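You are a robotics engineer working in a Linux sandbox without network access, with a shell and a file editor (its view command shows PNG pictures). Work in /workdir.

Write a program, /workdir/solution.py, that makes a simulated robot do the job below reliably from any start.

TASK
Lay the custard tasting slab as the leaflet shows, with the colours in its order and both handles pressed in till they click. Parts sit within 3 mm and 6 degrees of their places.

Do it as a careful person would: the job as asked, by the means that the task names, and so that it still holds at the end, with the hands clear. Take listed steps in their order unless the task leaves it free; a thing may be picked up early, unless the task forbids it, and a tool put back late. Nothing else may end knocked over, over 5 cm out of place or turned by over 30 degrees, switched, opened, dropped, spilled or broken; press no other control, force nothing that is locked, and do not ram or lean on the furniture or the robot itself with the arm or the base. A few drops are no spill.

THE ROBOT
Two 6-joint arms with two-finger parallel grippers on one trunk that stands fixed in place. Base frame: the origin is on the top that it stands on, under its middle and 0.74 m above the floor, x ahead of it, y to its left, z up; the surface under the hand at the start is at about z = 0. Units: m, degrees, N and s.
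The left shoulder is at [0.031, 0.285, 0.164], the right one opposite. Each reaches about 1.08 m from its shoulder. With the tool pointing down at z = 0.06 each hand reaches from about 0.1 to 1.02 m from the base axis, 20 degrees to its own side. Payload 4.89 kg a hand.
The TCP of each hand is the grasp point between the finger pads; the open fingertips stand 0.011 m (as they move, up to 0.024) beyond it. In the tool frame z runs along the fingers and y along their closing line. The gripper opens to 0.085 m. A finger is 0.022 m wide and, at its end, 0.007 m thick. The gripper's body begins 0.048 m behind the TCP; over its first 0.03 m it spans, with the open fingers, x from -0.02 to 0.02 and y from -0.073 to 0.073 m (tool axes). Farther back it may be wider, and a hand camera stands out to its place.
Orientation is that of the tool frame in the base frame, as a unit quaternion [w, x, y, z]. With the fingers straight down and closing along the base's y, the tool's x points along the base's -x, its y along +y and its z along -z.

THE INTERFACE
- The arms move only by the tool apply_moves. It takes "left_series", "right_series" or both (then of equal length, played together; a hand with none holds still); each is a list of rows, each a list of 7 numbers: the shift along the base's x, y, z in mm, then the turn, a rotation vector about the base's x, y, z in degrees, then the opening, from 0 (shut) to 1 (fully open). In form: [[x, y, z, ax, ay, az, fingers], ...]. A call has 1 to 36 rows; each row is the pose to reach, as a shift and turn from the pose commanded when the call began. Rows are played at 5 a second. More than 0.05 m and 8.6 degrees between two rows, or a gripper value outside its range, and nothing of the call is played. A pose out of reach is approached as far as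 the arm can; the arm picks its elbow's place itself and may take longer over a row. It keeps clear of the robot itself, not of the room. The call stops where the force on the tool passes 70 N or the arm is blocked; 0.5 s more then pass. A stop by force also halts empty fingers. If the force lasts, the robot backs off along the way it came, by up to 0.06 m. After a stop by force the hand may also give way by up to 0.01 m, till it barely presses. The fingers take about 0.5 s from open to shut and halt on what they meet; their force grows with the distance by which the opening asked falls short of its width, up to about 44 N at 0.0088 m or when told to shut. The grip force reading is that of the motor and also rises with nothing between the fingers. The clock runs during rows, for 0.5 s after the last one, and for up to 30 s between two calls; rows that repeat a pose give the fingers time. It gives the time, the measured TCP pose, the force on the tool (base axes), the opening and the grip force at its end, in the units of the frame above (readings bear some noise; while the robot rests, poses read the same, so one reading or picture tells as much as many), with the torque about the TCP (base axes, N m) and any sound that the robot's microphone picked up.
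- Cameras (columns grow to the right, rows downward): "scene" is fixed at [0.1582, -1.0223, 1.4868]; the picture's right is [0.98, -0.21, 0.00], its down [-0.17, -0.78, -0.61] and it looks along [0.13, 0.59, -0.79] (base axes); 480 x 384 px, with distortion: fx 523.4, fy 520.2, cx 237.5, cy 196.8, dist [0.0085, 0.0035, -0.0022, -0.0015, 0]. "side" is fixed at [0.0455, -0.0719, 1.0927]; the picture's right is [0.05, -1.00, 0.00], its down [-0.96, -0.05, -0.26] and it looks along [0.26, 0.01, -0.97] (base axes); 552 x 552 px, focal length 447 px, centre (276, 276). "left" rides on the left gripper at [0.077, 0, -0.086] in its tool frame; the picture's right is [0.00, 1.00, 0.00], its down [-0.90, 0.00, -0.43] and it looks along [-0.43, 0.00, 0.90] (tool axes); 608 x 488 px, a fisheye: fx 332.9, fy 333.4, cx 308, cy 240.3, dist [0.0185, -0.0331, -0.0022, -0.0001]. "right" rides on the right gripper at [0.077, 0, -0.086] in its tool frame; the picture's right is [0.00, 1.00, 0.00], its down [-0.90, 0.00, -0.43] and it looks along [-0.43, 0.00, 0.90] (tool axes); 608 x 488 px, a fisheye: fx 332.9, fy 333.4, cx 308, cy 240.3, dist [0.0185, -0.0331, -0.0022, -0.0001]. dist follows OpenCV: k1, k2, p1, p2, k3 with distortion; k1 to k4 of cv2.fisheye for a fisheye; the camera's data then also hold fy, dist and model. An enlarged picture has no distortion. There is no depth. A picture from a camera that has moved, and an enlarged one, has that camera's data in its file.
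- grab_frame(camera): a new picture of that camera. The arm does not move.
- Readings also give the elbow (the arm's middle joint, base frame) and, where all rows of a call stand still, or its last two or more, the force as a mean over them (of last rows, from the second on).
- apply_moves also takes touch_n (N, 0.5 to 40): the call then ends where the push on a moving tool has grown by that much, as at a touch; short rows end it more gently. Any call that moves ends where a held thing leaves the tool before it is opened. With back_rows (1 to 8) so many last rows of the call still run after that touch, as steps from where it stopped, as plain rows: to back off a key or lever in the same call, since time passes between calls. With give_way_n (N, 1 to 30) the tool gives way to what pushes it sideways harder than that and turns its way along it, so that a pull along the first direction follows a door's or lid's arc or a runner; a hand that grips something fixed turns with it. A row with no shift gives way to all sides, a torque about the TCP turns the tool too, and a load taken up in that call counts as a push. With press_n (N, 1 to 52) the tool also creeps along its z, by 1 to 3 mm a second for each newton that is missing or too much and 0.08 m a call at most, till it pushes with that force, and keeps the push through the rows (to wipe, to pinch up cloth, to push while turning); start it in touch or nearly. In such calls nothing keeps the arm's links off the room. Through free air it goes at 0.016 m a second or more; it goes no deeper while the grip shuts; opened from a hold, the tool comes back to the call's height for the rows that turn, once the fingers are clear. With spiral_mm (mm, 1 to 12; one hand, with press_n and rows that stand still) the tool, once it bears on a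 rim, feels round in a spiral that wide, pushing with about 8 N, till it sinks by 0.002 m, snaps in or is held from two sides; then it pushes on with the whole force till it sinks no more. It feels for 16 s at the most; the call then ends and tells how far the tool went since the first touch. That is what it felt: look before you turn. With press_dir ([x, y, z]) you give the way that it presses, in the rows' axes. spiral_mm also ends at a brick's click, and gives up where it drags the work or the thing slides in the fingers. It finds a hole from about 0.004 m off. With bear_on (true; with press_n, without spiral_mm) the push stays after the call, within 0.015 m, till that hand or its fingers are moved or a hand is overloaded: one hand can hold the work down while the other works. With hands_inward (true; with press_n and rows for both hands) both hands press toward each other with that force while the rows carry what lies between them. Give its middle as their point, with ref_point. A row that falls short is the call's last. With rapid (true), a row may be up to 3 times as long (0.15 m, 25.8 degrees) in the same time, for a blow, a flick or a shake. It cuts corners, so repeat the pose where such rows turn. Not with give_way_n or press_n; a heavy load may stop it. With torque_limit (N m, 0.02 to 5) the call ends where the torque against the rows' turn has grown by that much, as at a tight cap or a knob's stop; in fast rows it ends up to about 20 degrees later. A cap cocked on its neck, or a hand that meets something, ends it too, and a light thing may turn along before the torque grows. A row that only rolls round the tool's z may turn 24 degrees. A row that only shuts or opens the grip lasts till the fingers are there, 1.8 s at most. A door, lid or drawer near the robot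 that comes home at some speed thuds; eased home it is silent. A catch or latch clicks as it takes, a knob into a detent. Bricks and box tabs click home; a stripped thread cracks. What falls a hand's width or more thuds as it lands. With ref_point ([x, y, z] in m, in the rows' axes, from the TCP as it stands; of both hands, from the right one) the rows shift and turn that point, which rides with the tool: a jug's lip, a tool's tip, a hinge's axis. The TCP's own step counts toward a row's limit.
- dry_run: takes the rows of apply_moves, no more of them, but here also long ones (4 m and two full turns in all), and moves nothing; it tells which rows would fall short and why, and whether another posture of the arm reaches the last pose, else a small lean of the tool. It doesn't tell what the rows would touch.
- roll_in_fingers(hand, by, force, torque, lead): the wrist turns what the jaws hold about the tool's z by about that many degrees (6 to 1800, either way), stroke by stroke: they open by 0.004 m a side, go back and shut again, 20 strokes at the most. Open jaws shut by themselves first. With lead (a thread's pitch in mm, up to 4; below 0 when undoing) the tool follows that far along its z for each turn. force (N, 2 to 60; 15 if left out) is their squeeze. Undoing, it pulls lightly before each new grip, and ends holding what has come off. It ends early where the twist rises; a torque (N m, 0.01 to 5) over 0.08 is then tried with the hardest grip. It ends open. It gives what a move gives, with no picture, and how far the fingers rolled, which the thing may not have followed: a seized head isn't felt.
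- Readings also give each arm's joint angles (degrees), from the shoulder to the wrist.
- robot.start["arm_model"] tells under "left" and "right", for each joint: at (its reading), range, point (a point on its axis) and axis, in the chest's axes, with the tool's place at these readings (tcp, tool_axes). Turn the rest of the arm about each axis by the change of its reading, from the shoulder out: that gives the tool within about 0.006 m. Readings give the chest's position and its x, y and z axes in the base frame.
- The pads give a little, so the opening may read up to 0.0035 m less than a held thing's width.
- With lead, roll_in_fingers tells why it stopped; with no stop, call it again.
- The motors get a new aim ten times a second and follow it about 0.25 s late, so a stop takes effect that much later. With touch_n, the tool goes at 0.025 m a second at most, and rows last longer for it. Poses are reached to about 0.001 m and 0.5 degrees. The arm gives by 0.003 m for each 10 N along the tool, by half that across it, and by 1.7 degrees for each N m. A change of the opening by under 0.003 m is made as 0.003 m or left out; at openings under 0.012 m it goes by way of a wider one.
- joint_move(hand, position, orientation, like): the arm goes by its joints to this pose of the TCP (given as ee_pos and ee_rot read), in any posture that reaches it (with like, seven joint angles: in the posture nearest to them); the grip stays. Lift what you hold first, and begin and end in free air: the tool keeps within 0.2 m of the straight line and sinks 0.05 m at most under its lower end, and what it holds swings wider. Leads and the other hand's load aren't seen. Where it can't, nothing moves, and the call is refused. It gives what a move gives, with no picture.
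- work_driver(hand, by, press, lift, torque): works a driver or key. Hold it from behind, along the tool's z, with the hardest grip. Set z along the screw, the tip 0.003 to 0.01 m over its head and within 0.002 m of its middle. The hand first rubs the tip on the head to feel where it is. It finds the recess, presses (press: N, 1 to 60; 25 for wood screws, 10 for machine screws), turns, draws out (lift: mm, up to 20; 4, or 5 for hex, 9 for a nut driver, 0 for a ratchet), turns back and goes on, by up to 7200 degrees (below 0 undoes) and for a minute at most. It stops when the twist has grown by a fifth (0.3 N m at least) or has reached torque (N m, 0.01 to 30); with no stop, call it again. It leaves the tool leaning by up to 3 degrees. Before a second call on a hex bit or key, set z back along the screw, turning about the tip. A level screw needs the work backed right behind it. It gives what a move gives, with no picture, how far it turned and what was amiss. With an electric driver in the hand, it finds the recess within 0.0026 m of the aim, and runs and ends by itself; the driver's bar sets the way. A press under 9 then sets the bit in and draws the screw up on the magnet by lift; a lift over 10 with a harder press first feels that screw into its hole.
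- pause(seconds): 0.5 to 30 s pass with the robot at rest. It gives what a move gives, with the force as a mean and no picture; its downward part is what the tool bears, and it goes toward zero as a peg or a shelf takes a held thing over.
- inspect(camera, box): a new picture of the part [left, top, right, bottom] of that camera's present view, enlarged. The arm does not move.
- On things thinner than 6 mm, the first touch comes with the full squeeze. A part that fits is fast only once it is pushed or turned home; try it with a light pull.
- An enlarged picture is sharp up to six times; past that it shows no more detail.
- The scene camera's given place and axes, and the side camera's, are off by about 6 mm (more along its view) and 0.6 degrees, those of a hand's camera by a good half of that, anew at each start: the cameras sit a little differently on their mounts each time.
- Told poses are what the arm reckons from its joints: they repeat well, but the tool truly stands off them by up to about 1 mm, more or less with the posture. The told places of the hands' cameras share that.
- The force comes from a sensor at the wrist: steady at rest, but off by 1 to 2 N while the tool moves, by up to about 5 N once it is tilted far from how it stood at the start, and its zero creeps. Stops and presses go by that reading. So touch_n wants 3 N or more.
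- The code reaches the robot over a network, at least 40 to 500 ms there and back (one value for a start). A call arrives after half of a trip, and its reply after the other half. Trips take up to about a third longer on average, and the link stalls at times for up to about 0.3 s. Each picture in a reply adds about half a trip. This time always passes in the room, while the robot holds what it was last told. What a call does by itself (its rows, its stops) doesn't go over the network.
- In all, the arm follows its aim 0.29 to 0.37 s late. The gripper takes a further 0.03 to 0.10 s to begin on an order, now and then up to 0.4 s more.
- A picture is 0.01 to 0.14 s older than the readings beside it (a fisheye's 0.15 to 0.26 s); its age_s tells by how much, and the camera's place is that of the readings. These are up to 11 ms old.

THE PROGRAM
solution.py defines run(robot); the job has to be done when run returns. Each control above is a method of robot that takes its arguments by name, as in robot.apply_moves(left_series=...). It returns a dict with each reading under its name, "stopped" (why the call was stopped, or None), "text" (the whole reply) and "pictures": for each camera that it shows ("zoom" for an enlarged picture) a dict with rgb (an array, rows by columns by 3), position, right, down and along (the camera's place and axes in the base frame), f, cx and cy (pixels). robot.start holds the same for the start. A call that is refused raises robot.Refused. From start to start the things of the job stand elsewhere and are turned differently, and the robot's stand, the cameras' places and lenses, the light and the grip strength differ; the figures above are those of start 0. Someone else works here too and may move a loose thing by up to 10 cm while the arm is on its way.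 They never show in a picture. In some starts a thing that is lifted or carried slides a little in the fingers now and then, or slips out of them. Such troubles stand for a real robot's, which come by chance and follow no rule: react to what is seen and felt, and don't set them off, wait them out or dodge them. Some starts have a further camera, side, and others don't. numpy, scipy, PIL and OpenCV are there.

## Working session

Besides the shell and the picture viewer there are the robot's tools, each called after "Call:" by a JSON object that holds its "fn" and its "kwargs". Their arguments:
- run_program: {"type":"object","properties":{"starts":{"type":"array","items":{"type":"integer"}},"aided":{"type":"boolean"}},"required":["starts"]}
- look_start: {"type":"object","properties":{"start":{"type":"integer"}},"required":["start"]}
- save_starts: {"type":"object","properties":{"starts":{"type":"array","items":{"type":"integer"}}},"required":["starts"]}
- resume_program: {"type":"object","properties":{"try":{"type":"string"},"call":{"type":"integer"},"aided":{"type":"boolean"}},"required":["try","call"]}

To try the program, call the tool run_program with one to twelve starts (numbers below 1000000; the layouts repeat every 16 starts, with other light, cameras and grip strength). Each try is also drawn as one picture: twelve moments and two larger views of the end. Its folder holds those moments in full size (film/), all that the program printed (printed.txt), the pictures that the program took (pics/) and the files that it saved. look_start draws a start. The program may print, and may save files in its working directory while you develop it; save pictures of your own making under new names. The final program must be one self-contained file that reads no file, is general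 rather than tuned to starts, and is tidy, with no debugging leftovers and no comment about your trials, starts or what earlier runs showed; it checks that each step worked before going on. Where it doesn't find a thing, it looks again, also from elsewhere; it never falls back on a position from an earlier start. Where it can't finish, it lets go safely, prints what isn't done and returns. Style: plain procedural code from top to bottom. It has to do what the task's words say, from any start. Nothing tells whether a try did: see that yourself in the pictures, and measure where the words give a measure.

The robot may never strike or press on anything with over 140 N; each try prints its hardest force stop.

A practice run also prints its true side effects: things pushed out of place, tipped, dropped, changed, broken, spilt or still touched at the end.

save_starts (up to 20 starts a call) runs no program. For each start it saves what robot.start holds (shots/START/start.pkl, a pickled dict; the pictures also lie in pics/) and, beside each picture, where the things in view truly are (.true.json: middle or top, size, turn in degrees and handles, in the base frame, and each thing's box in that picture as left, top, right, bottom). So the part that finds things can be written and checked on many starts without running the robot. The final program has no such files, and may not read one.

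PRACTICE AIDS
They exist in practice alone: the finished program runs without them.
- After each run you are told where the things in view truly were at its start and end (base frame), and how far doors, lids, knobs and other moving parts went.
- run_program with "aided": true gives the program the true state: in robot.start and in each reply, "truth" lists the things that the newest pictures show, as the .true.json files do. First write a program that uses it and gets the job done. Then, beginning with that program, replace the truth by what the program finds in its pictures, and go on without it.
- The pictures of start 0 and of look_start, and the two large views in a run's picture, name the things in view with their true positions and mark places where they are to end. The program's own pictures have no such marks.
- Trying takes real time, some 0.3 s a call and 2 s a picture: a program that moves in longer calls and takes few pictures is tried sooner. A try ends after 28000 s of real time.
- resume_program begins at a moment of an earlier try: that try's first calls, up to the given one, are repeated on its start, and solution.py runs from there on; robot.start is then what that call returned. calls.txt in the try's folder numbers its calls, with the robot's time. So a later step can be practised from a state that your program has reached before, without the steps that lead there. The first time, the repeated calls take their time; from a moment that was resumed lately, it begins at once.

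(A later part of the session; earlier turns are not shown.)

```bash
cd /workdir && cat src/j_task.py
```

```text
# ---------------------------------------------------------------- picking, passing and placing

HOVER = 0.026
ATTEMPTS = 10


def take_hold(hand, thing, grip):
    """Shuts the fingers on the thing, which they centre between them."""
    set_fingers(hand, 0)
    dev_log('grip', hand, thing.shape.name, opening(hand), grip.width, state.reply[hand + '_contact_force'])  # dev
    if not has_hold(hand, grip.width):
        set_fingers(hand, openings(grip)[1])
        raise Mishap(f'the fingers missed the {thing.shape.name}')
    offset = apply(inverse(tool(hand)) @ thing.pose, grip.point) - apply(inverse(grip.pose), grip.point)
    state.holds[hand] = Record(**{**vars(grip), 'pose': grip.pose @ pose(-offset * (1, 0, 1)), 'thing': thing})


def release(hand, gap):
    del state.holds[hand]
    set_fingers(hand, gap)


def pick(plan, thing):
    """Stops with the fingertips just over the thing, checks its pose there and takes it."""
    hand, grip = plan.hand, plan.grip
    backed = thing.pose @ grip.pose @ shift(z=-BACK_OFF)
    over = shift(z=max(apply(inverse(grip.pose), thing.shape.corners)[:, 2].min() - fingertip(plan.gap) - 4 * MM, -BACK_OFF))
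    make_room(hand, [thing.pose @ grip.pose, backed])
    travel(hand, risen(backed, gripper(FULL_GAP)))
    state.gaps[hand] = plan.gap
    try:
        glide(hand, backed)
        approach(hand, thing.pose @ grip.pose @ over)
        view = look(hand, middle(thing), thing.shape.radius + 0.02)
        T, support = max((fit(thing, [view], thing.pose, springs((loose, loose, 0.6), (1.5, 1.5, loose)), reaches)
                          for loose, reaches in ((1.5, (3,)), (5, (9, 3)))), key=lambda result: result[1])
        dev_log('pregrasp', thing.shape.name, support, *difference(thing.pose @ pose(grip.point), T @ pose(grip.point)))  # dev
        dev_views('pre', [view], [thing], T)  # dev
        if support < 0.68 or np.linalg.norm(apply(T, grip.point) - apply(thing.pose, grip.point)) > 4 * MM:
            raise Mishap(f'the {thing.shape.name} is not where it was')
        thing.pose = T
        settle(hand, T @ grip.pose @ over)
        approach(hand, T @ grip.pose)
        if grip.shallow:
            set_fingers(hand, grip.width + 4 * MM)
            glide(hand, tool(hand) @ shift(z=5 * MM), 0.002, touch_n=3.5)
        dev_log('at', *difference(T @ grip.pose, tool(hand)), state.reply[hand + '_contact_force'], state.reply['stopped'] is not None)  # dev
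        take_hold(hand, thing, grip)
    except Mishap:
        lose(thing)
        raise
    withdraw(hand)


def measure_hold(hand, views, T):
    """Finds how the thing sits in the fingers, with the tool at T in the views."""
    hold = state.holds[hand]
    guess = T @ inverse(hold.pose)
    rod = guess[:3, :3] @ hold.rod
    looseness = np.linalg.inv(springs((3, 0.6, 3), (1, 5, 1), T[:3, :3]))
    looseness[3:, 3:] += np.outer(rod, rod) * np.radians(12) ** 2

    def attempt(roll, pitch=0, slide=(0, 0, 0), wider=1):
        moved = pose(hold.point) @ turn(hold.rod, roll) @ turn(hold.pose[:3, 1], pitch) @ pose(hold.pose[:3, :3] @ slide - hold.point)
        return fit(hold.thing, views, guess @ moved, np.linalg.inv(wider ** 2 * looseness), (4 * wider, 2 * wider), hold.point)

    found, support = max((attempt(roll) for roll in ((0, -20, 20) if rod.any() else (0,))), key=lambda result: result[1])
    dev_log('hold', hold.thing.shape.name, support, *difference(inverse(T) @ guess @ pose(hold.point), inverse(T) @ found @ pose(hold.point)))  # dev
    if support < 0.75:
        others = [attempt(rng.normal(0, 25), rng.normal(0, 15), rng.normal(0, (5, 0, 5)) * MM, 2) for _ in range(8)]
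        found, support = max([(found, support + 0.05), *others], key=lambda result: result[1])
        dev_log('hold again', support, *difference(inverse(T) @ guess @ pose(hold.point), inverse(T) @ found @ pose(hold.point)))  # dev
    dev_views('hold', views, [hold.thing, state.slab], found)  # dev
    if support < 0.5:
        raise Mishap(f'the {hold.thing.shape.name} was not made out in the hand')
    hold.pose = inverse(found) @ T
    hold.thing.pose = tool(hand) @ inverse(hold.pose)


def hand_over(giver, plan, there):
    taker, hold = OTHER[giver], state.holds[giver]
    thing = hold.thing
    make_room(giver, [plan.pose @ hold.pose])
    travel(giver, plan.pose @ hold.pose)
    travel(taker, thing.pose @ plan.grip.pose @ shift(z=-0.1))
    measure_hold(giver, [look(hand, middle(thing), thing.shape.radius + 0.015) for hand in HANDS], tool(giver))
    plan = handing_over(giver, hold, thing, there, near=plan.grip)
    if plan is None:
        raise Mishap(f'the {thing.shape.name} has shifted in the hand')
    state.gaps[taker] = openings(plan.grip)[0]
    glide(taker, thing.pose @ plan.grip.pose @ shift(z=-0.07))
    approach(taker, thing.pose @ plan.grip.pose)
    take_hold(taker, thing, plan.grip)
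    release(giver, openings(hold)[1])
    glide(giver, tool(giver) @ shift(z=-0.1), 0.012)


def watch(hand, thing, spot, poses):
    """Brings the other hand to where it sees the thing and its place from the side, clear of these poses of the working hand."""
    points = np.vstack([apply(thing.pose, thing.shape.skin[::20]), spot + lathe((0.01, 0), sides=4)])
    own, arms = (tool(hand) @ CAMERA)[:3, 3] - spot, {hand: present(hand, loaded=False)}

    def drawback(line):
        unseen = hidden(Record(pose=pose(spot + 0.3 * line), arms=arms), points, thing).mean()
        return (((angle(line, Z) - 55) / 25) ** 2 + ((angle(line, own) - 85) / 50) ** 2 + 3 * unseen
                + 8 * max(0, 0.6 - abs(line @ tool(hand)[:3, 1])) ** 2)

    others = list(filter(None, [present(hand)] + [reach(hand, T, FULL_GAP) for T in poses]))
    travel(OTHER[hand], viewpoint(OTHER[hand], spot + 0.02 * Z, 0.3, drawback, others))


def look_at_place(hand, spot):
    """Both hands' views of a place on the slab, and the correction from the first hand's frame to the slab's."""
    views = [look(h, spot + 0.02 * Z, 0.085) for h in (hand, OTHER[hand])]
    return views, [register(view, spot) for view in views][0]


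def check_laid(job, views):
    """Measures a laid thing, and takes it as not laid if it is out of its place."""
    thing = job.thing
    seat = min(seats(job), key=lambda goal: angle(goal[:3, 0], thing.pose[:3, 0]))
    guesses = [thing.pose] + [seat @ turn(Z, yaw) for yaw in ((0, -15, 15, 180) if job.shape is SPOON else (0,))]
    results = [fit(thing, views, guess, springs(1.5, (3, 3, 8)), (4, 2)) for guess in guesses]
    thing.pose, support = max(results, key=lambda result: result[1] - 0.04 * (angle(result[0][:3, 0], thing.pose[:3, 0]) > 90))
    distance = np.linalg.norm(middle(thing) - apply(seat, job.shape.middle))
    degrees = angle(thing.pose[:3, 2], seat[:3, 2]) if job.yaws is ALL_ROUND else np.linalg.norm(difference(thing.pose, seat)[1])
    dev_log('verify', thing.shape.name, [f[1] for f in results], distance, degrees, *difference(seat, thing.pose))  # dev
    thing.laid = job.shape is HANDLE or (support > 0.74 and distance < 2.6 * MM and degrees < 4.6)
    if not thing.laid and support <= 0.74:
        lose(thing)


def lower(hand, T, forces):
    """Lowers what the hand holds to a pose, a little harder after each touch; tells whether it got there."""
    for force in forces:
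        glide(hand, pose(T[:3, 3] * (0, 0, 1) + tool(hand)[:3, 3] * (1, 1, 0) - 4 * MM * Z, tool(hand)[:3, :3]), 0.003, touch_n=force)
        dev_log('lower', force, *difference(T, tool(hand)), state.reply[hand + '_contact_force'], state.reply['stopped'] is not None, state.clicks)  # dev
        if tool(hand)[2, 3] < T[2, 3] + 2 * MM:
            return True
    return False


def insert(hand, T):
    """Lowers what the hand holds into its place, trying again a little to each side if it lands on the rim."""
    sideways = unit(T[:3, 1] * (1, 1, 0))
    for along, across in ((0, 0), (1.3, 0), (-1.3, 0), (0, 1.3), (0, -1.3), (2.6, 0), (-2.6, 0)):
        settle(hand, pose((along * cross(sideways, Z) + across * sideways + 20 * Z) * MM) @ T)
        if lower(hand, T, (4, 7, 10)):
            return True
    return False


def leave(hand, job, gap, spot):
    """Lets go of a thing in its place and checks how it sits."""
    release(hand, gap)
    withdraw(hand)
    set_fingers(hand, FULL_GAP)
    job.thing.laid = True
    views, _ = look_at_place(hand, spot)
    check_laid(job, views)
    dev_views('done', views, [job.thing, state.slab])  # dev


def place(hand, job, plan):
    """Hovers over the place, measures the thing against the slab, sets it in; a spoon is then turned true if need be."""
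    hold, goal = state.holds[hand], plan.goal
    thing, spot = hold.thing, apply(state.slab.pose, job.place[:3, 3] * (1, 1, 0))
    hover = shift(z=HOVER) @ goal
    make_room(hand, [goal @ hold.pose])
    travel(hand, risen(hover @ hold.pose, present(hand).boxes))
    approach(hand, hover @ hold.pose)
    backed = goal @ hold.pose @ shift(z=-BACK_OFF)
    watch(hand, thing, spot, [goal @ hold.pose, backed, risen(backed, gripper(FULL_GAP))])
    for _ in range(3):
        views, correction = look_at_place(hand, spot)
        before = hold.pose
        measure_hold(hand, views, correction @ tool(hand))
        offset, rotation = difference(goal @ before, goal @ hold.pose)
        if np.linalg.norm(offset) < 3 * MM and np.linalg.norm(rotation) < 3:
            break
        if access(hand, goal @ hold.pose, hold, scene_round(spot, thing)) is None:
            raise Mishap(f'the {thing.shape.name} has shifted in the hand')
        approach(hand, inverse(correction) @ hover @ hold.pose)
    T = inverse(correction) @ goal @ hold.pose
    state.clicks = 0
    if not insert(hand, T):
        raise Mishap(f'the {thing.shape.name} does not go into its place')
    if job.shape is HANDLE:
        for force in (16, 24, 34):
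            if not state.clicks or tool(hand)[2, 3] > T[2, 3] + 0.7 * MM and force < 30:
                lower(hand, T, [force])
        if not state.clicks:
            raise Mishap('the handle did not click')
    T, thing.pose = tool(hand), correction @ thing.pose
    leave(hand, job, plan.gap, spot)
    if job.shape is SPOON and thing.pose is not None:
        twist = difference(thing.pose, goal)[1][2]
        turned = pose(spot) @ turn(Z, twist) @ pose(-spot) @ T
        if 2.5 < abs(twist) < 20 and access(hand, turned, hold, scene_round(spot, thing)):
            thing.laid, state.gaps[hand] = False, plan.gap
            glide(hand, T @ shift(z=-BACK_OFF))
            approach(hand, T)
            take_hold(hand, thing, hold)
            glide(hand, turned)
            leave(hand, job, plan.gap, spot)
    if not thing.laid:
        raise Mishap(f'the {thing.shape.name} does not sit right')


def carry(hand, job):
    """Sets down what the hand holds, or passes it to the other hand if that can do it better."""
    hold = state.holds[hand]
    there = destination(hold.thing, job)
    direct = placing(hand, hold, there)
    passed = None if direct and direct.cost < HANDING_OVER + 0.5 else handing_over(hand, hold, hold.thing, there)
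    dev_log('carry', hand, direct and direct.cost, passed and passed.cost)  # dev
    if passed and (direct is None or passed.cost < direct.cost):
        hand_over(hand, passed, there)
    elif direct:
        place(hand, job, direct)
    else:
        put_aside(hand)
        raise Mishap(f'the {hold.thing.shape.name} cannot be laid as it is held')


def put_aside(hand):
    """Sets what the hand holds on a free part of the table, in a way that it can rest."""
    hold, points = state.holds[hand], surroundings()
    thing = hold.thing
    ways = [(leaning(T @ hold.pose), T) for rest in thing.shape.rests for T in (rest, rest @ turn(Z, 180))]
    resting = min([*ways, (5, DOWN @ inverse(hold.pose))], key=lambda way: way[0])[1]
    resting = shift(*-apply(resting, thing.shape.middle)[:2], -apply(resting, thing.shape.corners)[:, 2].min()) @ resting
    room = np.minimum(cKDTree(points[:, :2]).query(TABLE_SPOTS[:, :2])[0], 0.09)
    spots = TABLE_SPOTS[np.argsort(0.03 * np.linalg.norm(TABLE_SPOTS - middle(thing), axis=1) - room)[:60]]
    downs = [pose(spot) @ turn(Z, yaw) @ resting @ hold.pose for spot in spots for yaw in range(0, 360, 45)]
    for T in downs:
        arms = [reach(hand, shift(z=z) @ T, FULL_GAP) for z in (0, 0.12)]
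        if all(arm and arm_room(arm, points) > 0 and abs(arm.joints[5]) < 100 for arm in arms):
            make_room(hand, [T])
            travel(hand, shift(z=0.12) @ T)
            break
    glide(hand, shift(z=-tool(hand)[2, 3]) @ tool(hand), 0.004, touch_n=4)
    release(hand, openings(hold)[0])
    lose(thing)
    withdraw(hand)


def drag(plan, thing):
    """Presses lightly on a thing that no grip can get at, and slides it out."""
    hand, T = plan.hand, plan.pose
    make_room(hand, [T, pose(plan.offset) @ T])
    travel(hand, risen(T, gripper(FULL_GAP)))
    set_fingers(hand, 0)
    approach(hand, shift(z=5 * MM) @ T)
    lose(thing)
    if glide(hand, shift(z=-4 * MM) @ T, 0.002, touch_n=3.5):
        dev_log('drag touch', *difference(T, tool(hand)), state.reply[hand + '_contact_force'])  # dev
        glide(hand, shift(z=-1.2 * MM) @ tool(hand))
        dev_log('drag press', *difference(T, tool(hand)), state.reply[hand + '_contact_force'])  # dev
        start = tool(hand)
        glide(hand, pose(plan.offset) @ start, 0.005, touch_n=12)
        dev_log('drag end', *difference(start, tool(hand)), state.reply[hand + '_contact_force'], plan.offset)  # dev
        thing.last_place += tool(hand)[:3, 3] - start[:3, 3]
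    glide(hand, tool(hand) @ shift(z=-BACK_OFF), 0.012)


def fetch(job):
    """Picks up a thing for the job; one that already lies at its place comes first."""
    things = [thing for thing in state.things if thing.shape is job.shape and not thing.laid]
    if job.thing is not None:
        things = [job.thing]
    if all(thing.pose is None for thing in things):
        search(things)
    known = [thing for thing in things if thing.pose is not None]
    for thing in sorted(known, key=lambda thing: np.linalg.norm(middle(thing) - seats(job)[0, :3, 3]) - 20 * middle(thing)[2]):
        plan = plan_pick(thing, job)
        dev_log('plan', thing.shape.name, middle(thing), plan and (plan.hand, plan.cost, plan.grip.point, plan.gap, angle((thing.pose @ plan.grip.pose)[:3, 2], -Z)))  # dev
        if plan:
            job.thing = thing
            return pick(plan, thing)
    plan = plan_drag(known[0])
    if plan:
        drag(plan, known[0])
    for thing in known:
        lose(thing)
    raise Mishap(f'no grip on the {job.shape.name} is free')


def clear_away():
    """After a mishap, brings both hands up into free air."""
    for hand in sorted(HANDS, key=lambda hand: hand in state.holds):
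        if underside(tool(hand), present(hand).boxes) < TRANSIT - 0.01 or arms_apart(present(hand), present(OTHER[hand])) < 0.015:
            if hand not in state.holds and state.gaps[hand] == 0:
                set_fingers(hand, 0.02)
            withdraw(hand)


def lay(job):
    """Gets one part into its place, trying again after a mishap."""
    mishaps = 0
    while job.thing is None or not job.thing.laid:
        try:
            if mishaps:
                clear_away()
            if state.slab.doubted:
                find_slab(next(hand for hand in HANDS if hand not in state.holds))
            if state.holds:
                carry(next(iter(state.holds)), job)
            else:
                fetch(job)
        except Mishap as mishap:
            mishaps += 1
            print(f'{job.name}: {mishap}')
            dev_log('MISHAP', job.name, mishap)  # dev
            if mishaps == ATTEMPTS:
                raise


# ---------------------------------------------------------------- the job

def list_jobs(order):
    """The leaflet's steps, one entry for each part."""
    rows = [*((HANDLE, x, 0, 36, (0, 180)) for x in HANDLE_XS),
            *((POTS[flavour], x, POT_Y, -8, ALL_ROUND) for flavour, x in zip(order, POT_XS)),
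            *((LID, x, POT_Y, 22, ALL_ROUND) for x in POT_XS),
            *((TAGS[flavour], x, SLOT_Y, -9, (0, 180)) for flavour, x in zip(order, POT_XS)),
            (SHAKER, 0, BACK_Y, -8.4, ALL_ROUND), *((SPOON, x, BACK_Y, 38.2, (0,)) for x in SPOON_XS)]
    return [Record(name=f'{form.name} at {x} mm', shape=form, place=shift(x * MM, y * MM, z * MM), yaws=yaws, thing=None)
            for form, x, y, z, yaws in rows]


def add_things(forms):
    things = [Record(shape=form, pose=None, laid=False, last_place=None) for form in forms]
    state.things += things
    return things


def get_bearings():
    """Finds the slab, the leaflet, the walls and the parts, and gives the order of the flavours."""
    state.slab, state.leaflet, *posts = add_things([SLAB, LEAFLET, POST, POST])
    for post, hand in zip(posts, HANDS):
        post.pose = pose(shoulder(hand) * (1, 1, 0))
    for hand in HANDS:
        park(hand)
    order = read_leaflet('right')
    find_slab('right')
    beside = state.slab.pose[:3, 3] + 0.34 * Y * [[1], [-1]]
    survey('right', beside[1], 0.2, add_things([BOARDS['right'], *[HANDLE] * 2, *[SPOON] * 4, *TAGS.values()]))
    find_slab('left')
    view = look_from('left', np.array([0.4, 0.42, 0]), 0.4, 0.48)
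    edges = (table_edge([view], np.linspace((0.45, 0.3, 0), (0.45, 0.58, 0), 12), X) - 0.04,
             table_edge([view], np.linspace((0.2, 0.45, 0), (0.55, 0.45, 0), 12), Y))
    state.walls = np.maximum(state.walls, edges)
    dev_log('walls', edges)  # dev
    survey('left', beside[0], 0.2, add_things([BOARDS['left'], *POTS.values(), *[LID] * 4, SHAKER]))
    dev_log('missing', [thing.shape.name for thing in state.things if thing.pose is None])  # dev
    return order


def inspect_slab(jobs):
    """Looks over the finished slab from both ends, to see that no part has been disturbed."""
    for hand in HANDS:
        spot = state.slab.pose[:3, 3] + 0.08 * SIDE[hand] * Y
        near = [job for job in jobs if job.shape.kind != 'pot' and (middle(job.thing) - state.slab.pose[:3, 3])[1] * SIDE[hand] > 0]
        views = [look_from(hand, spot + 0.02 * Z, 0.125, 0.27, 40, azimuth * SIDE[hand]) for azimuth in (180, 110, 50)]
        for view in views:
            register(view, spot)
        for job in near:
            check_laid(job, views)
        dev_views('final', views, state.things)  # dev


def run(robot):
    vars(state).update(robot=robot, reply=robot.start, things=[], holds={}, white={}, calibrated=set(), clicks=0, walls=np.array([0.63, 0.6]),
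                       mount={hand: np.eye(4) for hand in HANDS}, gaps={hand: FULL_GAP for hand in HANDS})
    jobs = list_jobs(FLAVOURS)
    try:
        jobs = list_jobs(get_bearings())
        for job in jobs:
            dev_log('JOB', job.name)  # dev
            lay(job)
        inspect_slab(jobs)
        for job in jobs:
            lay(job)
    except Mishap as mishap:
        print(f'Stopping: {mishap}')
    try:
        clear_away()
        for hand in list(state.holds):
            put_aside(hand)
        for hand in HANDS:
            park(hand)
    except Mishap as mishap:
        print(f'The hands could not be put away: {mishap}')
    undone = [job.name for job in jobs if job.thing is None or not job.thing.laid]
    print('Not done: ' + ', '.join(undone) if undone else 'The slab is laid.')
```

```bash
cd /workdir && cat lg.sh src/z_dev.py src/x_drop.py src/x_drag.py build.py ed.py; grep -n -E 'drag|MISHAP|JOB' runs/015_start80/log.txt | cut -c1-220
```

```text
#!/bin/bash
# lg.sh rundir from [lines]
sed -n "/$2/,\$p" runs/$1/log.txt | grep -E '^ *[0-9]+ +[0-9]+ ' | grep -v -e register -e recheck -e "head pan" | sed -E 's/^ *([0-9]+) +[0-9]+ /\1 /; s/0\.0000/0/g' | awk '/ pic /{printf " <%s>", substr($3,1,3); next} {printf "\n%s", substr($0,1,150)}' | head -${3:-40}; echo


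import time as _time
_dev = Record(n=0, t0=_time.time(), file=None)


def _fmt(a):
    if isinstance(a, (list, tuple)):
        return '(' + ' '.join(map(_fmt, a)) + ')'
    if isinstance(a, np.ndarray):
        return '[' + ' '.join(map(_fmt, a.ravel())) + ']'
    if isinstance(a, (float, np.floating)):
        return '%.4f' % a if abs(a) < 0.1 else '%.3f' % a if abs(a) < 1 else '%.1f' % a
    return str(a)


def dev_log(*a):
    a = list(a)
    for i in range(len(a) - 1):
        if all(isinstance(x, np.ndarray) and x.shape == (3,) for x in a[i:i + 2]) and a[0] not in ('calibrate',):
            a[i] = 'mm[%.1f %.1f %.1f]' % tuple(a[i] * 1000)
            a[i + 1] = 'deg[%.1f %.1f %.1f]' % tuple(a[i + 1])
    with open('log.txt', 'a') as f:
        f.write('%4.0f %4.0f %s\n' % (state.reply['t'], _time.time() - _dev.t0, ' '.join(map(_fmt, a))))


def dev_reply(hand, rows, options):
    r = state.reply
    lines = [l for l in r['text'].split('\n') if not l.startswith(('stops so far', 'left_', 'right_', 'chest', 't:', 'truth', 'left joints', 'right joints', 'stopped in', 'head pan'))]
    if r['stopped'] and 'as much as was asked' not in r['stopped']:
        lines.append(r['stopped'])
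    if any(lines):
        dev_log('   |', hand, len(rows), ' / '.join(l[:200] for l in lines))


def dev_views(tag, views, things, T=None):
    import pickle
    _dev.n += 1
    ims = []
    for view in views:
        im = np.uint8(np.clip(view.light, 0, 1) ** (1 / 2.2) * 255)[:, :, ::-1].copy()
        for k, t in enumerate(things):
            P = T if k == 0 and T is not None else t.pose
            if P is None or not (np.abs(project(view, apply(P, t.shape.skin[::20])) - 304) < 304).all(1).any():
                continue
            for u in project(view, outline(view, t, P)[0]):
                if 0 <= u[0] < 607 and 0 <= u[1] < 607:
                    cv2.circle(im, (int(u[0] * 16), int(u[1] * 16)), 11, (255, 0, 255) if 'pink' not in t.shape.name else (255, 255, 0), -1, cv2.LINE_AA, 4)
        ims.append(cv2.resize(im, (608, 608)))
    name = '%03d_%s_%s' % (_dev.n, tag, things[0].shape.name.replace(' ', '_'))
    cv2.imwrite(name + '.jpg', np.hstack(ims), [cv2.IMWRITE_JPEG_QUALITY, 88])
    dump = dict(views=[dict(hand=v.hand, told=v.told, pose=v.pose, f=v.f, centre=v.centre, arms=v.arms, png=v.png) for v in views], T=T, white=state.white, mount=state.mount,
                things=[(t.shape.name, t.shape is BOARDS['left'], t.pose, t.laid, t is things[0]) for t in state.things], walls=state.walls,
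                holds={h: {k: v for k, v in vars(x).items() if k != 'thing'} for h, x in state.holds.items()}, tools={h: tool(h) for h in HANDS})
    pickle.dump(dump, open(name + '.pkl', 'wb'))
    dev_log('   pic', name)


_make_view = make_view


def make_view(hand, picture, arms):
    view = _make_view(hand, picture, arms)
    view.png = cv2.imencode('.webp', picture['rgb'], [cv2.IMWRITE_WEBP_QUALITY, 98])[1]
    return view


_found = []


def dev_found(*a):
    _found.append(a)


# practice only: lets go of things on purpose, to try the recoveries
_drop = Record(left=None, rng=None)
_CHANCE = dict(tag=0.75, spoon=0.5, handle=0.5, lid=0.35, pot=0.25, shaker=0.7)
_play, _lay = play, lay


def play(hand, poses, **options):
    if hand in state.holds and _drop.left is not None and 'touch_n' not in options and len(state.holds) == 1:
        steps = np.cumsum(np.linalg.norm(np.diff([T[:3, 3] for T in [tool(hand), *poses]], axis=0), axis=1))
        if steps[-1] > _drop.left:
            _play(hand, poses[:int(np.searchsorted(steps, _drop.left)) + 1])
            _drop.left = None
            dev_log('DROP', state.holds[hand].thing.shape.name, middle(state.holds[hand].thing))
            try:
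                set_fingers(hand, state.holds[hand].width + 0.007)
            finally:
                set_fingers(hand, 0)
        _drop.left -= steps[-1]
    return _play(hand, poses, **options)


def lay(job):
    if _drop.rng is None:
        _drop.rng = np.random.default_rng(int(abs(state.robot.start['left_ee_pos'][0]) * 1e6))
    r = _drop.rng
    _drop.left = None
    if job.thing is None and r.random() < _CHANCE[job.shape.kind]:
        _drop.left = r.uniform(0.04, 0.2) if r.random() < 0.75 else r.uniform(0.2, 0.5)
    if getattr(job, 'given_up', False):
        return
    try:
        _lay(job)
    except Mishap as mishap:
        dev_log('GIVEN UP', job.name, mishap)
        job.given_up = True
        _drop.left = None
        try:
            clear_away()
            for hand in list(state.holds):
                put_aside(hand)
        except Mishap:
            pass
        if job.thing is not None and job.thing.pose is None:
            job.thing.laid = False


_inspect_slab = inspect_slab


def inspect_slab(jobs):
    _inspect_slab([job for job in jobs if job.thing is not None and job.thing.laid])


# practice only: tags and spoons alone, each dragged once after its drop
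_CHANCE = dict(tag=1, spoon=1)
_list_jobs, _plan_pick = list_jobs, plan_pick


def list_jobs(order):
    jobs = _list_jobs(order)
    return jobs[10:13] + jobs[15:]


def plan_pick(thing, job):
    if thing.last_place is not None and not getattr(thing, 'dragged', False):
        thing.dragged = True
        return None
    return _plan_pick(thing, job)
import sys,re
mods=['a_head','b_kin','c_models','d_vision','e_search','f_room','g_motion','h_look','i_plan','j_task']
s=''.join(open(f'/workdir/src/{m}.py').read().rstrip('\n')+'\n' for m in mods)
s=re.sub(r'\n+(# -{20})',r'\n\n\n\1',s)
if 'final' in sys.argv: s=''.join(l for l in s.splitlines(True) if not l.rstrip().endswith('# dev'))
else:
    s+=open('/workdir/src/z_dev.py').read()
    for f in sys.argv[1:]: s+=open(f).read()
open('/workdir/solution.py','w').write(s); compile(s,'solution.py','exec'); print(len(s.splitlines()),'lines')
def sub(f,a,b):
    f='/workdir/src/'+f+'.py'; s=open(f).read(); assert s.count(a)==1,(f,a,s.count(a)); open(f,'w').write(s.replace(a,b))
def redef(f,name,new):
    import re
    f='/workdir/src/'+f+'.py'; s=open(f).read()
    m=re.search(r'^def '+name+r'\(.*?(?=^\S|\Z)',s,re.S|re.M); 
    i=m.start(); j=re.search(r'\n(?=[^\s#]|# -----)|\Z',s[i:]).start()+i
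    open(f,'w').write(s[:i]+(new.strip('\n')+'\n\n\n' if new else '')+s[j:].lstrip('\n'))
17: 115  101 JOB yellow tag at -105 mm
25: 147  120 MISHAP yellow tag at -105 mm the yellow tag slipped out
37: 183  146 drag touch mm[0.8 0.1 -0.9] deg[-0.0 -0.0 -0.0] (-0.600 -1.2 1.2)
38: 184  147 drag press mm[0.9 0.2 -1.0] deg[-0.0 -0.0 -0.0] (-0.600 -1.2 2.7)
39: 186  149 drag end mm[25.4 -15.5 -1.1] deg[0.0 0.1 0.0] (-0.200 -0.100 0.100) [0.0257 -0.0155 -0.0000]
40: 188  150 MISHAP yellow tag at -105 mm no grip on the yellow tag is free
71: 273  230 JOB brown tag at -35 mm
80: 298  251 MISHAP brown tag at -35 mm the brown tag slipped out
87: 316  271 MISHAP brown tag at -35 mm no grip on the brown tag is free
102: 383  329 MISHAP brown tag at -35 mm the brown tag slipped out
113: 455  389 MISHAP brown tag at -35 mm the brown tag slipped out
137: 574  501 JOB pink tag at 35 mm
145: 600  522 MISHAP pink tag at 35 mm the pink tag slipped out
151: 618  542 MISHAP pink tag at 35 mm no grip on the pink tag is free
171: 692  598 JOB spoon at -115 mm
184: 737  633 MISHAP spoon at -115 mm the spoon slipped out
187: 762  658 MISHAP spoon at -115 mm no grip on the spoon is free
209: 867  771 JOB spoon at -58 mm
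218: 895  808 MISHAP spoon at -58 mm the spoon has shifted in the hand
225: 914  835 MISHAP spoon at -58 mm the spoon slipped out
228: 962  885 drag touch mm[-0.2 0.2 -1.2] deg[0.0 -0.1 -0.1] (0.100 -1.1 1.2)
229: 963  887 drag press mm[-0.2 0.1 -1.2] deg[0.0 -0.1 -0.1] (-0.400 -1.6 3.5)
230: 965  889 drag end mm[-8.9 3.7 0.2] deg[-0.1 0.1 0.4] (1.2 -2.6 3.6) [-0.0091 0.0042 0.0000]
231: 967  891 MISHAP spoon at -58 mm no grip on the spoon is free
253:1071 1034 JOB spoon at 58 mm
261:1096 1062 MISHAP spoon at 58 mm the spoon slipped out
267:1143 1114 drag touch mm[0.0 0.2 0.5] deg[-0.2 0.1 -0.1] (-0.200 -0.400 0.700)
268:1144 1116 drag press mm[0.0 0.2 0.5] deg[-0.2 0.1 -0.1] (-0.900 -0.900 3.6)
269:1146 1119 drag end mm[-1.4 14.3 0.3] deg[0.2 0.0 -0.0] (-2.2 -0.200 4.6) [-0.0013 0.0149 0.0000]
270:1147 1122 MISHAP spoon at 58 mm no grip on the spoon is free
298:1245 1266 JOB spoon at 115 mm
305:1267 1295 MISHAP spoon at 115 mm the spoon slipped out
311:1313 1356 drag touch mm[-0.2 0.1 -0.6] deg[0.1 -0.3 0.3] (-0.500 -0.600 1.0)
312:1314 1359 drag press mm[-0.3 0.1 -0.6] deg[0.0 -0.3 0.3] (-1.0 -0.400 3.3)
313:1316 1364 drag end mm[-2.6 -8.3 0.4] deg[0.0 0.0 0.0] (-0.600 -0.900 1.2) [-0.0056 -0.0192 -0.0000]
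314:1317 1366 MISHAP spoon at 115 mm no grip on the spoon is free
```

```bash
cd /workdir && grep -n -E 'drag|MISHAP|JOB' runs/015_start81/log.txt | cut -c1-220
```

```text
17: 115  102 JOB yellow tag at -105 mm
24: 148  121 MISHAP yellow tag at -105 mm the yellow tag slipped out
36: 186  147 drag touch mm[-0.7 -0.1 0.4] deg[-0.2 0.4 -0.4] (1.1 0.500 2.3)
37: 187  148 drag press mm[-0.7 -0.1 0.3] deg[-0.1 0.3 -0.4] (0.500 0.100 4.2)
38: 189  150 drag end mm[30.1 -0.9 -1.1] deg[0.0 0.0 0.0] (-0.400 -0.100 0.200) [0.0300 -0.0013 0.0001]
39: 191  151 MISHAP yellow tag at -105 mm no grip on the yellow tag is free
77: 293  250 MISHAP yellow tag at -105 mm the yellow tag does not sit right
81: 303  257 MISHAP yellow tag at -105 mm the yellow tag is not where it was
110: 376  330 JOB brown tag at -35 mm
118: 400  350 MISHAP brown tag at -35 mm the brown tag slipped out
122: 423  374 MISHAP brown tag at -35 mm no grip on the brown tag is free
144: 495  438 JOB pink tag at 35 mm
151: 512  451 MISHAP pink tag at 35 mm the pink tag slipped out
161: 549  481 drag touch mm[0.7 -0.1 1.2] deg[-0.1 -0.2 -0.2] (-0.100 0.700 1.2)
162: 550  482 drag press mm[0.8 -0.1 1.1] deg[-0.1 -0.2 -0.2] (0.100 0.500 3.4)
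163: 552  484 drag end mm[36.4 14.9 -1.2] deg[-0.1 -0.1 -0.0] (-0.900 0.200 0.400) [0.0372 0.0147 0.0001]
164: 554  485 MISHAP pink tag at 35 mm no grip on the pink tag is free
190: 616  542 JOB spoon at -115 mm
197: 636  556 MISHAP spoon at -115 mm the spoon slipped out
207: 689  595 drag touch mm[0.1 -0.3 -1.7] deg[0.1 -0.4 0.3] (0.400 0.100 1.1)
208: 690  596 drag press mm[0.1 -0.3 -1.7] deg[0.1 -0.4 0.3] (-0.200 -0.300 3.2)
209: 692  598 drag end mm[33.6 9.9 -0.5] deg[-0.1 0.2 -0.2] (-1.9 0.400 4.4) [0.0337 0.0093 0.0001]
210: 694  599 MISHAP spoon at -115 mm no grip on the spoon is free
245: 802  692 MISHAP spoon at -115 mm the spoon does not sit right
268: 848  756 MISHAP spoon at -115 mm the spoon does not sit right
288: 898  825 MISHAP spoon at -115 mm the spoon does not sit right
310: 944  878 JOB spoon at -58 mm
319: 964  899 MISHAP spoon at -58 mm the spoon slipped out
327:1011  953 drag touch mm[0.6 0.0 0.4] deg[0.2 0.0 0.1] (1.7 0.400 0.500)
328:1012  955 drag press mm[0.6 0.0 0.4] deg[0.2 0.0 0.1] (1.0 0.200 2.6)
329:1017  962 drag end mm[104.3 -4.7 -1.2] deg[0.0 0.0 0.0] (0.500 -0.200 -0.300) [0.105 -0.0046 0.0002]
330:1019  964 MISHAP spoon at -58 mm no grip on the spoon is free
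366:1160 1145 JOB spoon at 58 mm
375:1184 1173 MISHAP spoon at 58 mm the spoon slipped out
378:1231 1235 drag touch mm[0.0 -0.7 0.4] deg[0.3 0.3 -0.0] (-0.100 0.200 0.800)
379:1232 1236 drag press mm[0.0 -0.7 0.4] deg[0.3 0.3 -0.0] (-0.700 0.700 2.8)
380:1234 1239 drag end mm[-20.1 0.2 -1.7] deg[0.0 0.0 0.0] (-0.100 -0.200 -0.500) [-0.0200 -0.0002 -0.0000]
381:1236 1241 MISHAP spoon at 58 mm no grip on the spoon is free
384:1294 1322 drag touch mm[0.4 -0.5 1.2] deg[-0.1 -0.0 0.1] (-0.400 0.200 0.200)
385:1295 1323 drag press mm[0.4 -0.5 1.1] deg[-0.1 -0.0 -0.0] (-0.900 1.0 2.9)
386:1297 1326 drag end mm[-19.9 -0.2 -1.5] deg[0.0 0.0 0.0] (-0.100 0.400 0.100) [-0.0200 -0.0002 -0.0000]
387:1299 1327 MISHAP spoon at 58 mm no grip on the spoon is free
390:1362 1414 drag touch mm[0.2 0.3 1.6] deg[0.6 -0.2 0.1] (-0.400 1.0 0.600)
391:1363 1415 drag press mm[0.3 0.3 1.5] deg[0.6 -0.2 0.1] (-1.2 1.4 2.6)
392:1365 1418 drag end mm[-25.2 -0.6 -1.5] deg[0.0 0.0 -0.1] (-0.200 0.200 -0.300) [-0.0250 -0.0002 -0.0001]
393:1366 1420 MISHAP spoon at 58 mm no grip on the spoon is free
396:1428 1494 drag touch mm[-0.1 -0.2 0.2] deg[0.0 -0.0 0.1] (-0.300 0.400 0.300)
397:1429 1496 drag press mm[0.0 -0.2 0.1] deg[-0.1 -0.0 -0.3] (-0.600 0.900 2.6)
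398:1431 1498 drag end mm[-20.2 -0.3 -1.0] deg[0.1 0.0 0.0] (-0.400 0.300 -0.100) [-0.0200 -0.0002 -0.0000]
399:1433 1499 MISHAP spoon at 58 mm no grip on the spoon is free
402:1494 1571 drag touch mm[-0.3 0.1 -0.3] deg[0.1 0.1 -0.1] (-0.600 0.100 0.500)
403:1495 1572 drag press mm[-0.2 0.1 -0.3] deg[0.1 0.1 -0.1] (-0.800 1.2 2.9)
404:1497 1574 drag end mm[-14.4 -0.7 0.5] deg[-0.2 -0.3 -0.0] (0.700 -0.200 4.3) [-0.0150 -0.0001 -0.0000]
405:1498 1575 MISHAP spoon at 58 mm no grip on the spoon is free
408:1557 1642 drag touch mm[-0.1 -0.4 0.4] deg[0.0 -0.1 -0.3] (-0.200 0.700 0.500)
409:1558 1643 drag press mm[-0.1 -0.4 0.4] deg[0.0 -0.1 -0.3] (-0.500 1.2 3.2)
410:1560 1645 drag end mm[-14.8 0.1 -1.2] deg[0.0 0.0 0.0] (0.200 0.500 -0.100) [-0.0150 -0.0001 -0.0000]
411:1562 1647 MISHAP spoon at 58 mm no grip on the spoon is free
437:1686 1823 JOB spoon at 115 mm
446:1718 1857 MISHAP spoon at 115 mm the spoon slipped out
452:1764 1911 drag touch mm[-0.5 0.1 0.4] deg[0.2 0.0 -0.1] (1.4 -0.300 0.500)
453:1765 1912 drag press mm[-0.5 0.1 0.3] deg[0.2 0.0 -0.1] (0.500 -0.400 2.8)
454:1770 1918 drag end mm[94.8 0.7 -0.9] deg[0.0 0.0 0.0] (0.900 0.100 -1.3) [0.0950 0.0008 0.0002]
455:1772 1920 MISHAP spoon at 115 mm no grip on the spoon is free
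```

```bash
cd /workdir && ./lg.sh 015_start81 'JOB yellow tag' 70; ./lg.sh 015_start81 'JOB spoon at -115' 80
```

```text
115 JOB yellow tag at -105 mm
115 plan yellow tag [0.293 -0.170 0.0259] (left 0.944 [0 0 0.0280] 0.0190 1.4)
138 pregrasp yellow tag 0.947 mm[-0.5 -2.7 0.1] deg[-0.1 0.8 -0.4] <006>
143 at mm[0.6 0.4 -0.1] deg[-0.1 -0.1 0.2] (0 -0.100 0) False
144 grip left yellow tag 0.0029 0.0030 (0.900 0 0.100)
146 DROP yellow tag [0.293 -0.173 0.108]
148 MISHAP yellow tag at -105 mm the yellow tag slipped out
171 print 0.0523 <007>
171 plan yellow tag [0.310 -0.165 0.0157] None
186 drag touch mm[-0.7 -0.1 0.4] deg[-0.2 0.4 -0.4] (1.1 0.500 2.3)
187 drag press mm[-0.7 -0.1 0.3] deg[-0.1 0.3 -0.4] (0.500 0.100 4.2)
189 drag end mm[30.1 -0.9 -1.1] deg[0.0 0.0 0.0] (-0.400 -0.100 0.200) [0.0300 -0.0013 0.0001]
191 MISHAP yellow tag at -105 mm no grip on the yellow tag is free
211 print 0.0364 <008>
211 plan yellow tag [0.310 -0.165 0.0155] (right 4.7 [0 0 0.0180] 0.0516 18.2)
223 pregrasp yellow tag 0.995 mm[0.1 -0.2 0.3] deg[-0.2 -0.6 0.0] <009>
227 at mm[-0.1 -0.9 0.2] deg[0.3 -0.3 -0.5] (-0.300 1.1 0.900) False
228 grip right yellow tag 0.0439 0.0436 (-0.600 0.800 1.1)
230 carry right None 2.9
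242 hold yellow tag 0.974 mm[0.1 0.2 0.0] deg[1.0 0.8 0.1] <010>
248 grip left yellow tag 0.0029 0.0030 (1.3 -0.200 0)
252 carry left 0.327 None
267 hold yellow tag 0.913 mm[1.5 -1.1 -0.3] deg[-0.1 0.6 -0.9] <011>
272 lower 4 mm[0.1 0.1 6.0] deg[0.1 -0.1 -0.2] (0.900 0.100 0.300) True 0
273 lower 7 mm[0.1 0.2 5.9] deg[-0.0 0.0 -0.2] (0.200 0 0.700) True 0
274 lower 10 mm[0.1 0.4 5.5] deg[-0.1 -0.1 0.0] (1.1 0.500 0.400) True 0
279 lower 4 mm[0.4 -0.7 7.0] deg[-0.1 -0.1 0.3] (0.400 0.800 0.700) True 0
280 lower 7 mm[0.5 -0.4 6.8] deg[-0.0 0.0 0.3] (-0.100 1.1 0.900) True 0
282 lower 10 mm[0.6 -0.4 6.7] deg[0.1 0.1 0.3] (-0.200 1.1 1.2) True 0
286 lower 4 mm[0.4 1.7 4.6] deg[-0.0 0.0 0.4] (0.800 -0.200 0) True 0
288 lower 7 mm[0.3 1.2 -1.1] deg[-0.0 0.0 0.3] (-0.500 -0.200 1.1) True 0
293 verify yellow tag (0.966 0.966) 0.0028 0.835 mm[-0.0 0.8 -2.7] deg[-0.3 -0.2 -0.7] <012>
293 MISHAP yellow tag at -105 mm the yellow tag does not sit right
293 plan yellow tag [0.297 0.167 0.0293] (left 0.657 [0 0 0.0280] 0.0190 0.491)
303 pregrasp yellow tag 1.0 mm[-2.3 -4.3 0.1] deg[-0.0 -0.3 -0.3] <013>
303 MISHAP yellow tag at -105 mm the yellow tag is not where it was
322 print 0.277 <014>
322 plan yellow tag [0.296 0.166 0.0308] (left 0.696 [0 0 0.0280] 0.0190 4.3)
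337 pregrasp yellow tag 0.924 mm[-0.6 -2.9 0.0] deg[0.2 0.7 -0.5] <015>
342 at mm[0.2 -0.1 0.5] deg[-0.1 -0.1 0.1] (-0.100 -0.400 0) False
343 grip left yellow tag 0.0032 0.0030 (0.600 -0.400 0)
345 carry left 0.326 None
356 hold yellow tag 0.960 mm[2.1 -1.2 -3.0] deg[-0.2 2.3 -1.1] <016>
357 hold yellow tag 0.967 mm[-0.5 -0.1 0.2] deg[-0.0 0.2 0.1] <017>
362 lower 4 mm[0.2 -0.1 7.7] deg[-0.2 -0.2 -0.2] (0.100 -0.400 0.700) True 0
364 lower 7 mm[0.2 -0.1 7.6] deg[-0.2 -0.2 -0.1] (-0.300 -0.500 0.800) True 0
365 lower 10 mm[0.2 -0.2 7.3] deg[-0.1 -0.2 -0.0] (-0.200 -0.800 0.200) True 0
370 lower 4 mm[0.5 -1.1 6.7] deg[0.3 0.3 0.3] (0.800 -0.600 -1.8) True 0
371 lower 7 mm[0.4 -1.1 0.9] deg[0.1 0.3 0.3] (-0.200 0.200 0.900) True 0
376 verify yellow tag (0.994 0.999) 0.0007 0.723 mm[-0.1 -0.6 0.2] deg[0.1 -0.2 -0.7] <018>
376 JOB brown tag at -35 mm
376 plan brown tag [0.231 -0.170 0.0259] (right 0.869 [0 0 0.0280] 0.0190 0.828)
384 pregrasp brown tag 0.922 mm[0.5 -0.2 0.1] deg[-0.2 1.0 0.6] <019>
388 at mm[-0.2 0.1 0.2] deg[0.1 0.2 0.2] (0.300 0 1.0) False
389 grip right brown tag 0.0029 0.0030 (0.700 0 0.900)
392 carry right 0.517 None
398 DROP brown tag [0.300 0.0631 0.117]
400 MISHAP brown tag at -35 mm the brown tag slipped out
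423 print 6.7 <020>
423 plan brown tag [0.300 0.0626 0.0396] None
423 MISHAP brown tag at -35 mm no grip on the brown tag is free
450 print 6.9 <021>
450 plan brown tag [0.300 0.0632 0.0399] (left 0.716 [0 0 0.0280] 0.0190 1.7)
465 pregrasp brown tag 0.935 mm[-0.6 -2.6 0.0] deg[-0.0 1.3 -0.6] <022>
470 at mm[-0.8 -0.0 -0.3] deg[0.3 0.2 -0.0] (0.500 -0.100 0) False
471 grip left brown tag 0.0029 0.0030 (0.400 -0.500 0.300)
473 carry left 0.346 None
482 hold brown tag 0.985 mm[2.1 -0.9 -2.6] deg[-0.1 0.2 -0.5] <023>
484 hold brown tag 0.961 mm[-0.5 0.1 0.1] deg[-0.1 0.1 0.1] <024>


616 JOB spoon at -115 mm
616 plan spoon [0.450 -0.181 0.0231] (right 3.9 [0 0 -0.0220] 0.0248 0.0001)
626 pregrasp spoon 0.884 mm[0.3 0.6 0.1] deg[0.4 0.7 -0.0] <032>
630 at mm[0.2 -0.5 0.2] deg[-0.1 -0.1 0.1] (0 0.600 0.300) False
632 grip right spoon 0.0084 0.0088 (0.300 0.900 0.200)
633 DROP spoon [0.450 -0.180 0.0751]
636 MISHAP spoon at -115 mm the spoon slipped out <033>
666 plan spoon [0.440 -0.172 0.0208] None
689 drag touch mm[0.1 -0.3 -1.7] deg[0.1 -0.4 0.3] (0.400 0.100 1.1)
690 drag press mm[0.1 -0.3 -1.7] deg[0.1 -0.4 0.3] (-0.200 -0.300 3.2)
692 drag end mm[33.6 9.9 -0.5] deg[-0.1 0.2 -0.2] (-1.9 0.400 4.4) [0.0337 0.0093 0.0001]
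694 MISHAP spoon at -115 mm no grip on the spoon is free <034>
716 plan spoon [0.444 -0.170 0.0188] (right 4.6 [0 0 -0.0500] 0.0248 21.0)
736 pregrasp spoon 0.924 mm[2.5 -0.3 0.8] deg[-0.3 0.8 -0.4] <035>
739 at mm[-0.5 0.1 0.0] deg[0.1 0.3 0.0] (0.700 -0.700 0.500) False
740 grip right spoon 0.0089 0.0088 (1.1 -0.400 0.900)
742 carry right None 3.0
755 hold spoon 0.742 mm[1.6 0.4 -3.0] deg[13.5 1.0 -6.1]
755 hold again 0.792 mm[1.6 0.4 -3.0] deg[13.5 1.0 -6.1] <036>
762 grip left spoon 0.0089 0.0088 (-0.800 1.5 -0.900)
766 carry left 0.366 None
777 hold spoon 0.808 mm[1.6 -0.3 -3.1] deg[-0.2 -1.9 0.1] <037>
779 hold spoon 0.757 mm[0.2 -0.1 -0.2] deg[-0.2 0.1 0.2] <038>
784 lower 4 mm[-0.1 0.1 1.1] deg[0.1 -0.5 -0.4] (1.2 -0.100 1.3) True 0
790 verify spoon (0.764 0.777 0.765 0.718 0.735) 0.0008 10.3 mm[0.3 0.8 -0.2] deg[1.3 1.5 -10.1] <039>
796 grip left spoon 0.0089 0.0088 (0.500 0.100 0.400)
802 verify spoon (0.744 0.724 0.726 0.755 0.739) 0.0010 16.3 mm[0.8 0.5 -0.3] deg[-0.6 0.4 16.3] <040>
802 MISHAP spoon at -115 mm the spoon does not sit right
802 plan spoon [0.420 0.178 0.0619] (left 0.782 [0 0 -0.0060] 0.0248 0.486)
807 pregrasp spoon 0.839 mm[-3.6 -0.1 0.0] deg[0.5 0.0 1.1] <041>
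812 at mm[0.0 -0.2 -0.1] deg[0.2 0.0 -0.2] (-0.100 0.100 0.400) False
813 grip left spoon 0.0084 0.0088 (1.8 1.4 0.800)
815 carry left 0.366 None
823 hold spoon 0.769 mm[2.1 -0.2 1.9] deg[-0.8 -0.3 0.2] <042>
828 lower 4 mm[0.4 -0.1 13.6] deg[-0.1 0.1 0.2] (0.300 0.100 1.1) True 0
829 lower 7 mm[0.5 -0.1 13.6] deg[-0.0 0.1 0.2] (0.200 0.100 1.1) True 0
830 lower 10 mm[0.6 -0.1 13.6] deg[-0.1 0.1 0.2] (0.300 0.100 1.1) True 0
834 lower 4 mm[0.1 -1.1 13.7] deg[-0.1 0.1 0.1] (0.400 0 0.300) True 0
835 lower 7 mm[0.1 -1.1 13.7] deg[-0.1 0.1 0.1] (0.500 0 0.800) True 0
837 lower 10 mm[0.2 -1.2 13.7] deg[-0.1 0.1 0.1] (0.400 0.100 0.800) True 0
841 lower 4 mm[-0.6 1.0 12.7] deg[0.1 -0.4 0.2] (0.200 0.800 0.300) True 0
843 lower 7 mm[-0.0 2.3 -2.5] deg[0.0 -0.3 0.2] (1.7 3.3 -0.300) True 0
848 verify spoon (0.843 0.847 0.815 0.853 0.947) 0.0009 174.8 mm[-0.6 -0.1 -0.7] deg[-0.3 -1.1 174.8] <043>
848 MISHAP spoon at -115 mm the spoon does not sit right
848 plan spoon [0.418 0.178 0.0615] (left 0.846 [0 0 -0.0060] 0.0248 0.201)
862 pregrasp spoon 0.983 mm[-0.4 0.5 0.0] deg[-0.4 0.1 -0.6] <044>
868 at mm[0.8 0.8 0.2] deg[0.1 0.3 0.1] (-0.200 -0.200 0.600) False
869 grip left spoon 0.0084 0.0088 (-0.100 0.100 0.500)
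871 carry left 0.398 None
887 hold spoon 0.841 mm[-1.7 0.4 -1.7] deg[1.2 2.5 0.1] <045>
888 hold spoon 0.856 mm[-0.0 0.0 0.1] deg[0.4 0.0 -0.0] <046>
893 lower 4 mm[0.6 -0.5 1.2] deg[-0.1 0.1 -0.2] (-0.200 -0.200 0.800) True 0
898 verify spoon (0.744 0.726 0.735 0.958 0.724) 0.0042 4.9 mm[-1.5 3.8 0.1] deg[-4.2 -1.7 2.0] <047>
898 MISHAP spoon at -115 mm the spoon does not sit right
898 plan spoon [0.417 0.181 0.0623] (left 0.787 [0 0 -0.0060] 0.0248 0.0001)
904 pregrasp spoon 0.942 mm[-2.8 0.1 0.0] deg[0.3 -0.2 -0.0] <048>
910 at mm[-0.1 -0.2 0.7] deg[0.2 -0.0 0.3] (-0.600 0 0.600) False
911 grip left spoon 0.0084 0.0088 (0.200 -0.100 0.300)
913 carry left 0.369 None
920 hold spoon 0.848 mm[0.2 -0.6 0.9] deg[-1.7 0.6 -0.1] <049>
925 lower 4 mm[0.7 -0.2 13.7] deg[0.2 0.1 0.0] (0 0.800 0.200) True 0
927 lower 7 mm[1.5 0.4 -0.7] deg[-0.1 -0.0 0.0] (-0.300 1.2 1.3) True 0
932 verify spoon (0.926 0.945 0.926 0.946 0.848) 0.0012 2.6 mm[0.1 -1.1 -0.5] deg[0.5 -0.1 -2.6] <050>
938 grip left spoon 0.0084 0.0088 (0.200 0.400 0.900)
944 verify spoon (0.946 0.964 0.946 0.963 0.840) 0.0013 0.717 mm[-0.2 -1.1 -0.6] deg[0.5 -0.1 -0.5] <051>
944 JOB spoon at -58 mm
944 plan spoon [0.453 -0.233 0.0228] (right 3.9 [0 0 -0.0220] 0.0248 0.0001)
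953 pregrasp spoon 0.906 mm[1.6 -0.3 0.1] deg[0.0 0.4 -0.4] <052>
957 at mm[0.1 0.0 -0.0] deg[-0.1 0.0 -0.1] (1.0 0.100 0.100) False
958 grip right spoon 0.0084 0.0088 (0.200 0.300 0.400)
961 carry right None 3.4
962 DROP spoon [0.447 -0.214 0.0958]
963    | right 1 heard: thud
964 MISHAP spoon at -58 mm the spoon slipped out <053>
987 plan spoon [0.443 -0.203 0.0127] None
1011 drag touch mm[0.6 0.0 0.4] deg[0.2 0.0 0.1] (1.7 0.400 0.500)
1012 drag press mm[0.6 0.0 0.4] deg[0.2 0.0 0.1] (1.0 0.200 2.6)
1017 drag end mm[104.3 -4.7 -1.2] deg[0.0 0.0 0.0] (0.500 -0.200 -0.300) [0.105 -0.0046 0.0002]
1019 MISHAP spoon at -58 mm no grip on the spoon is free <054> <055>
```

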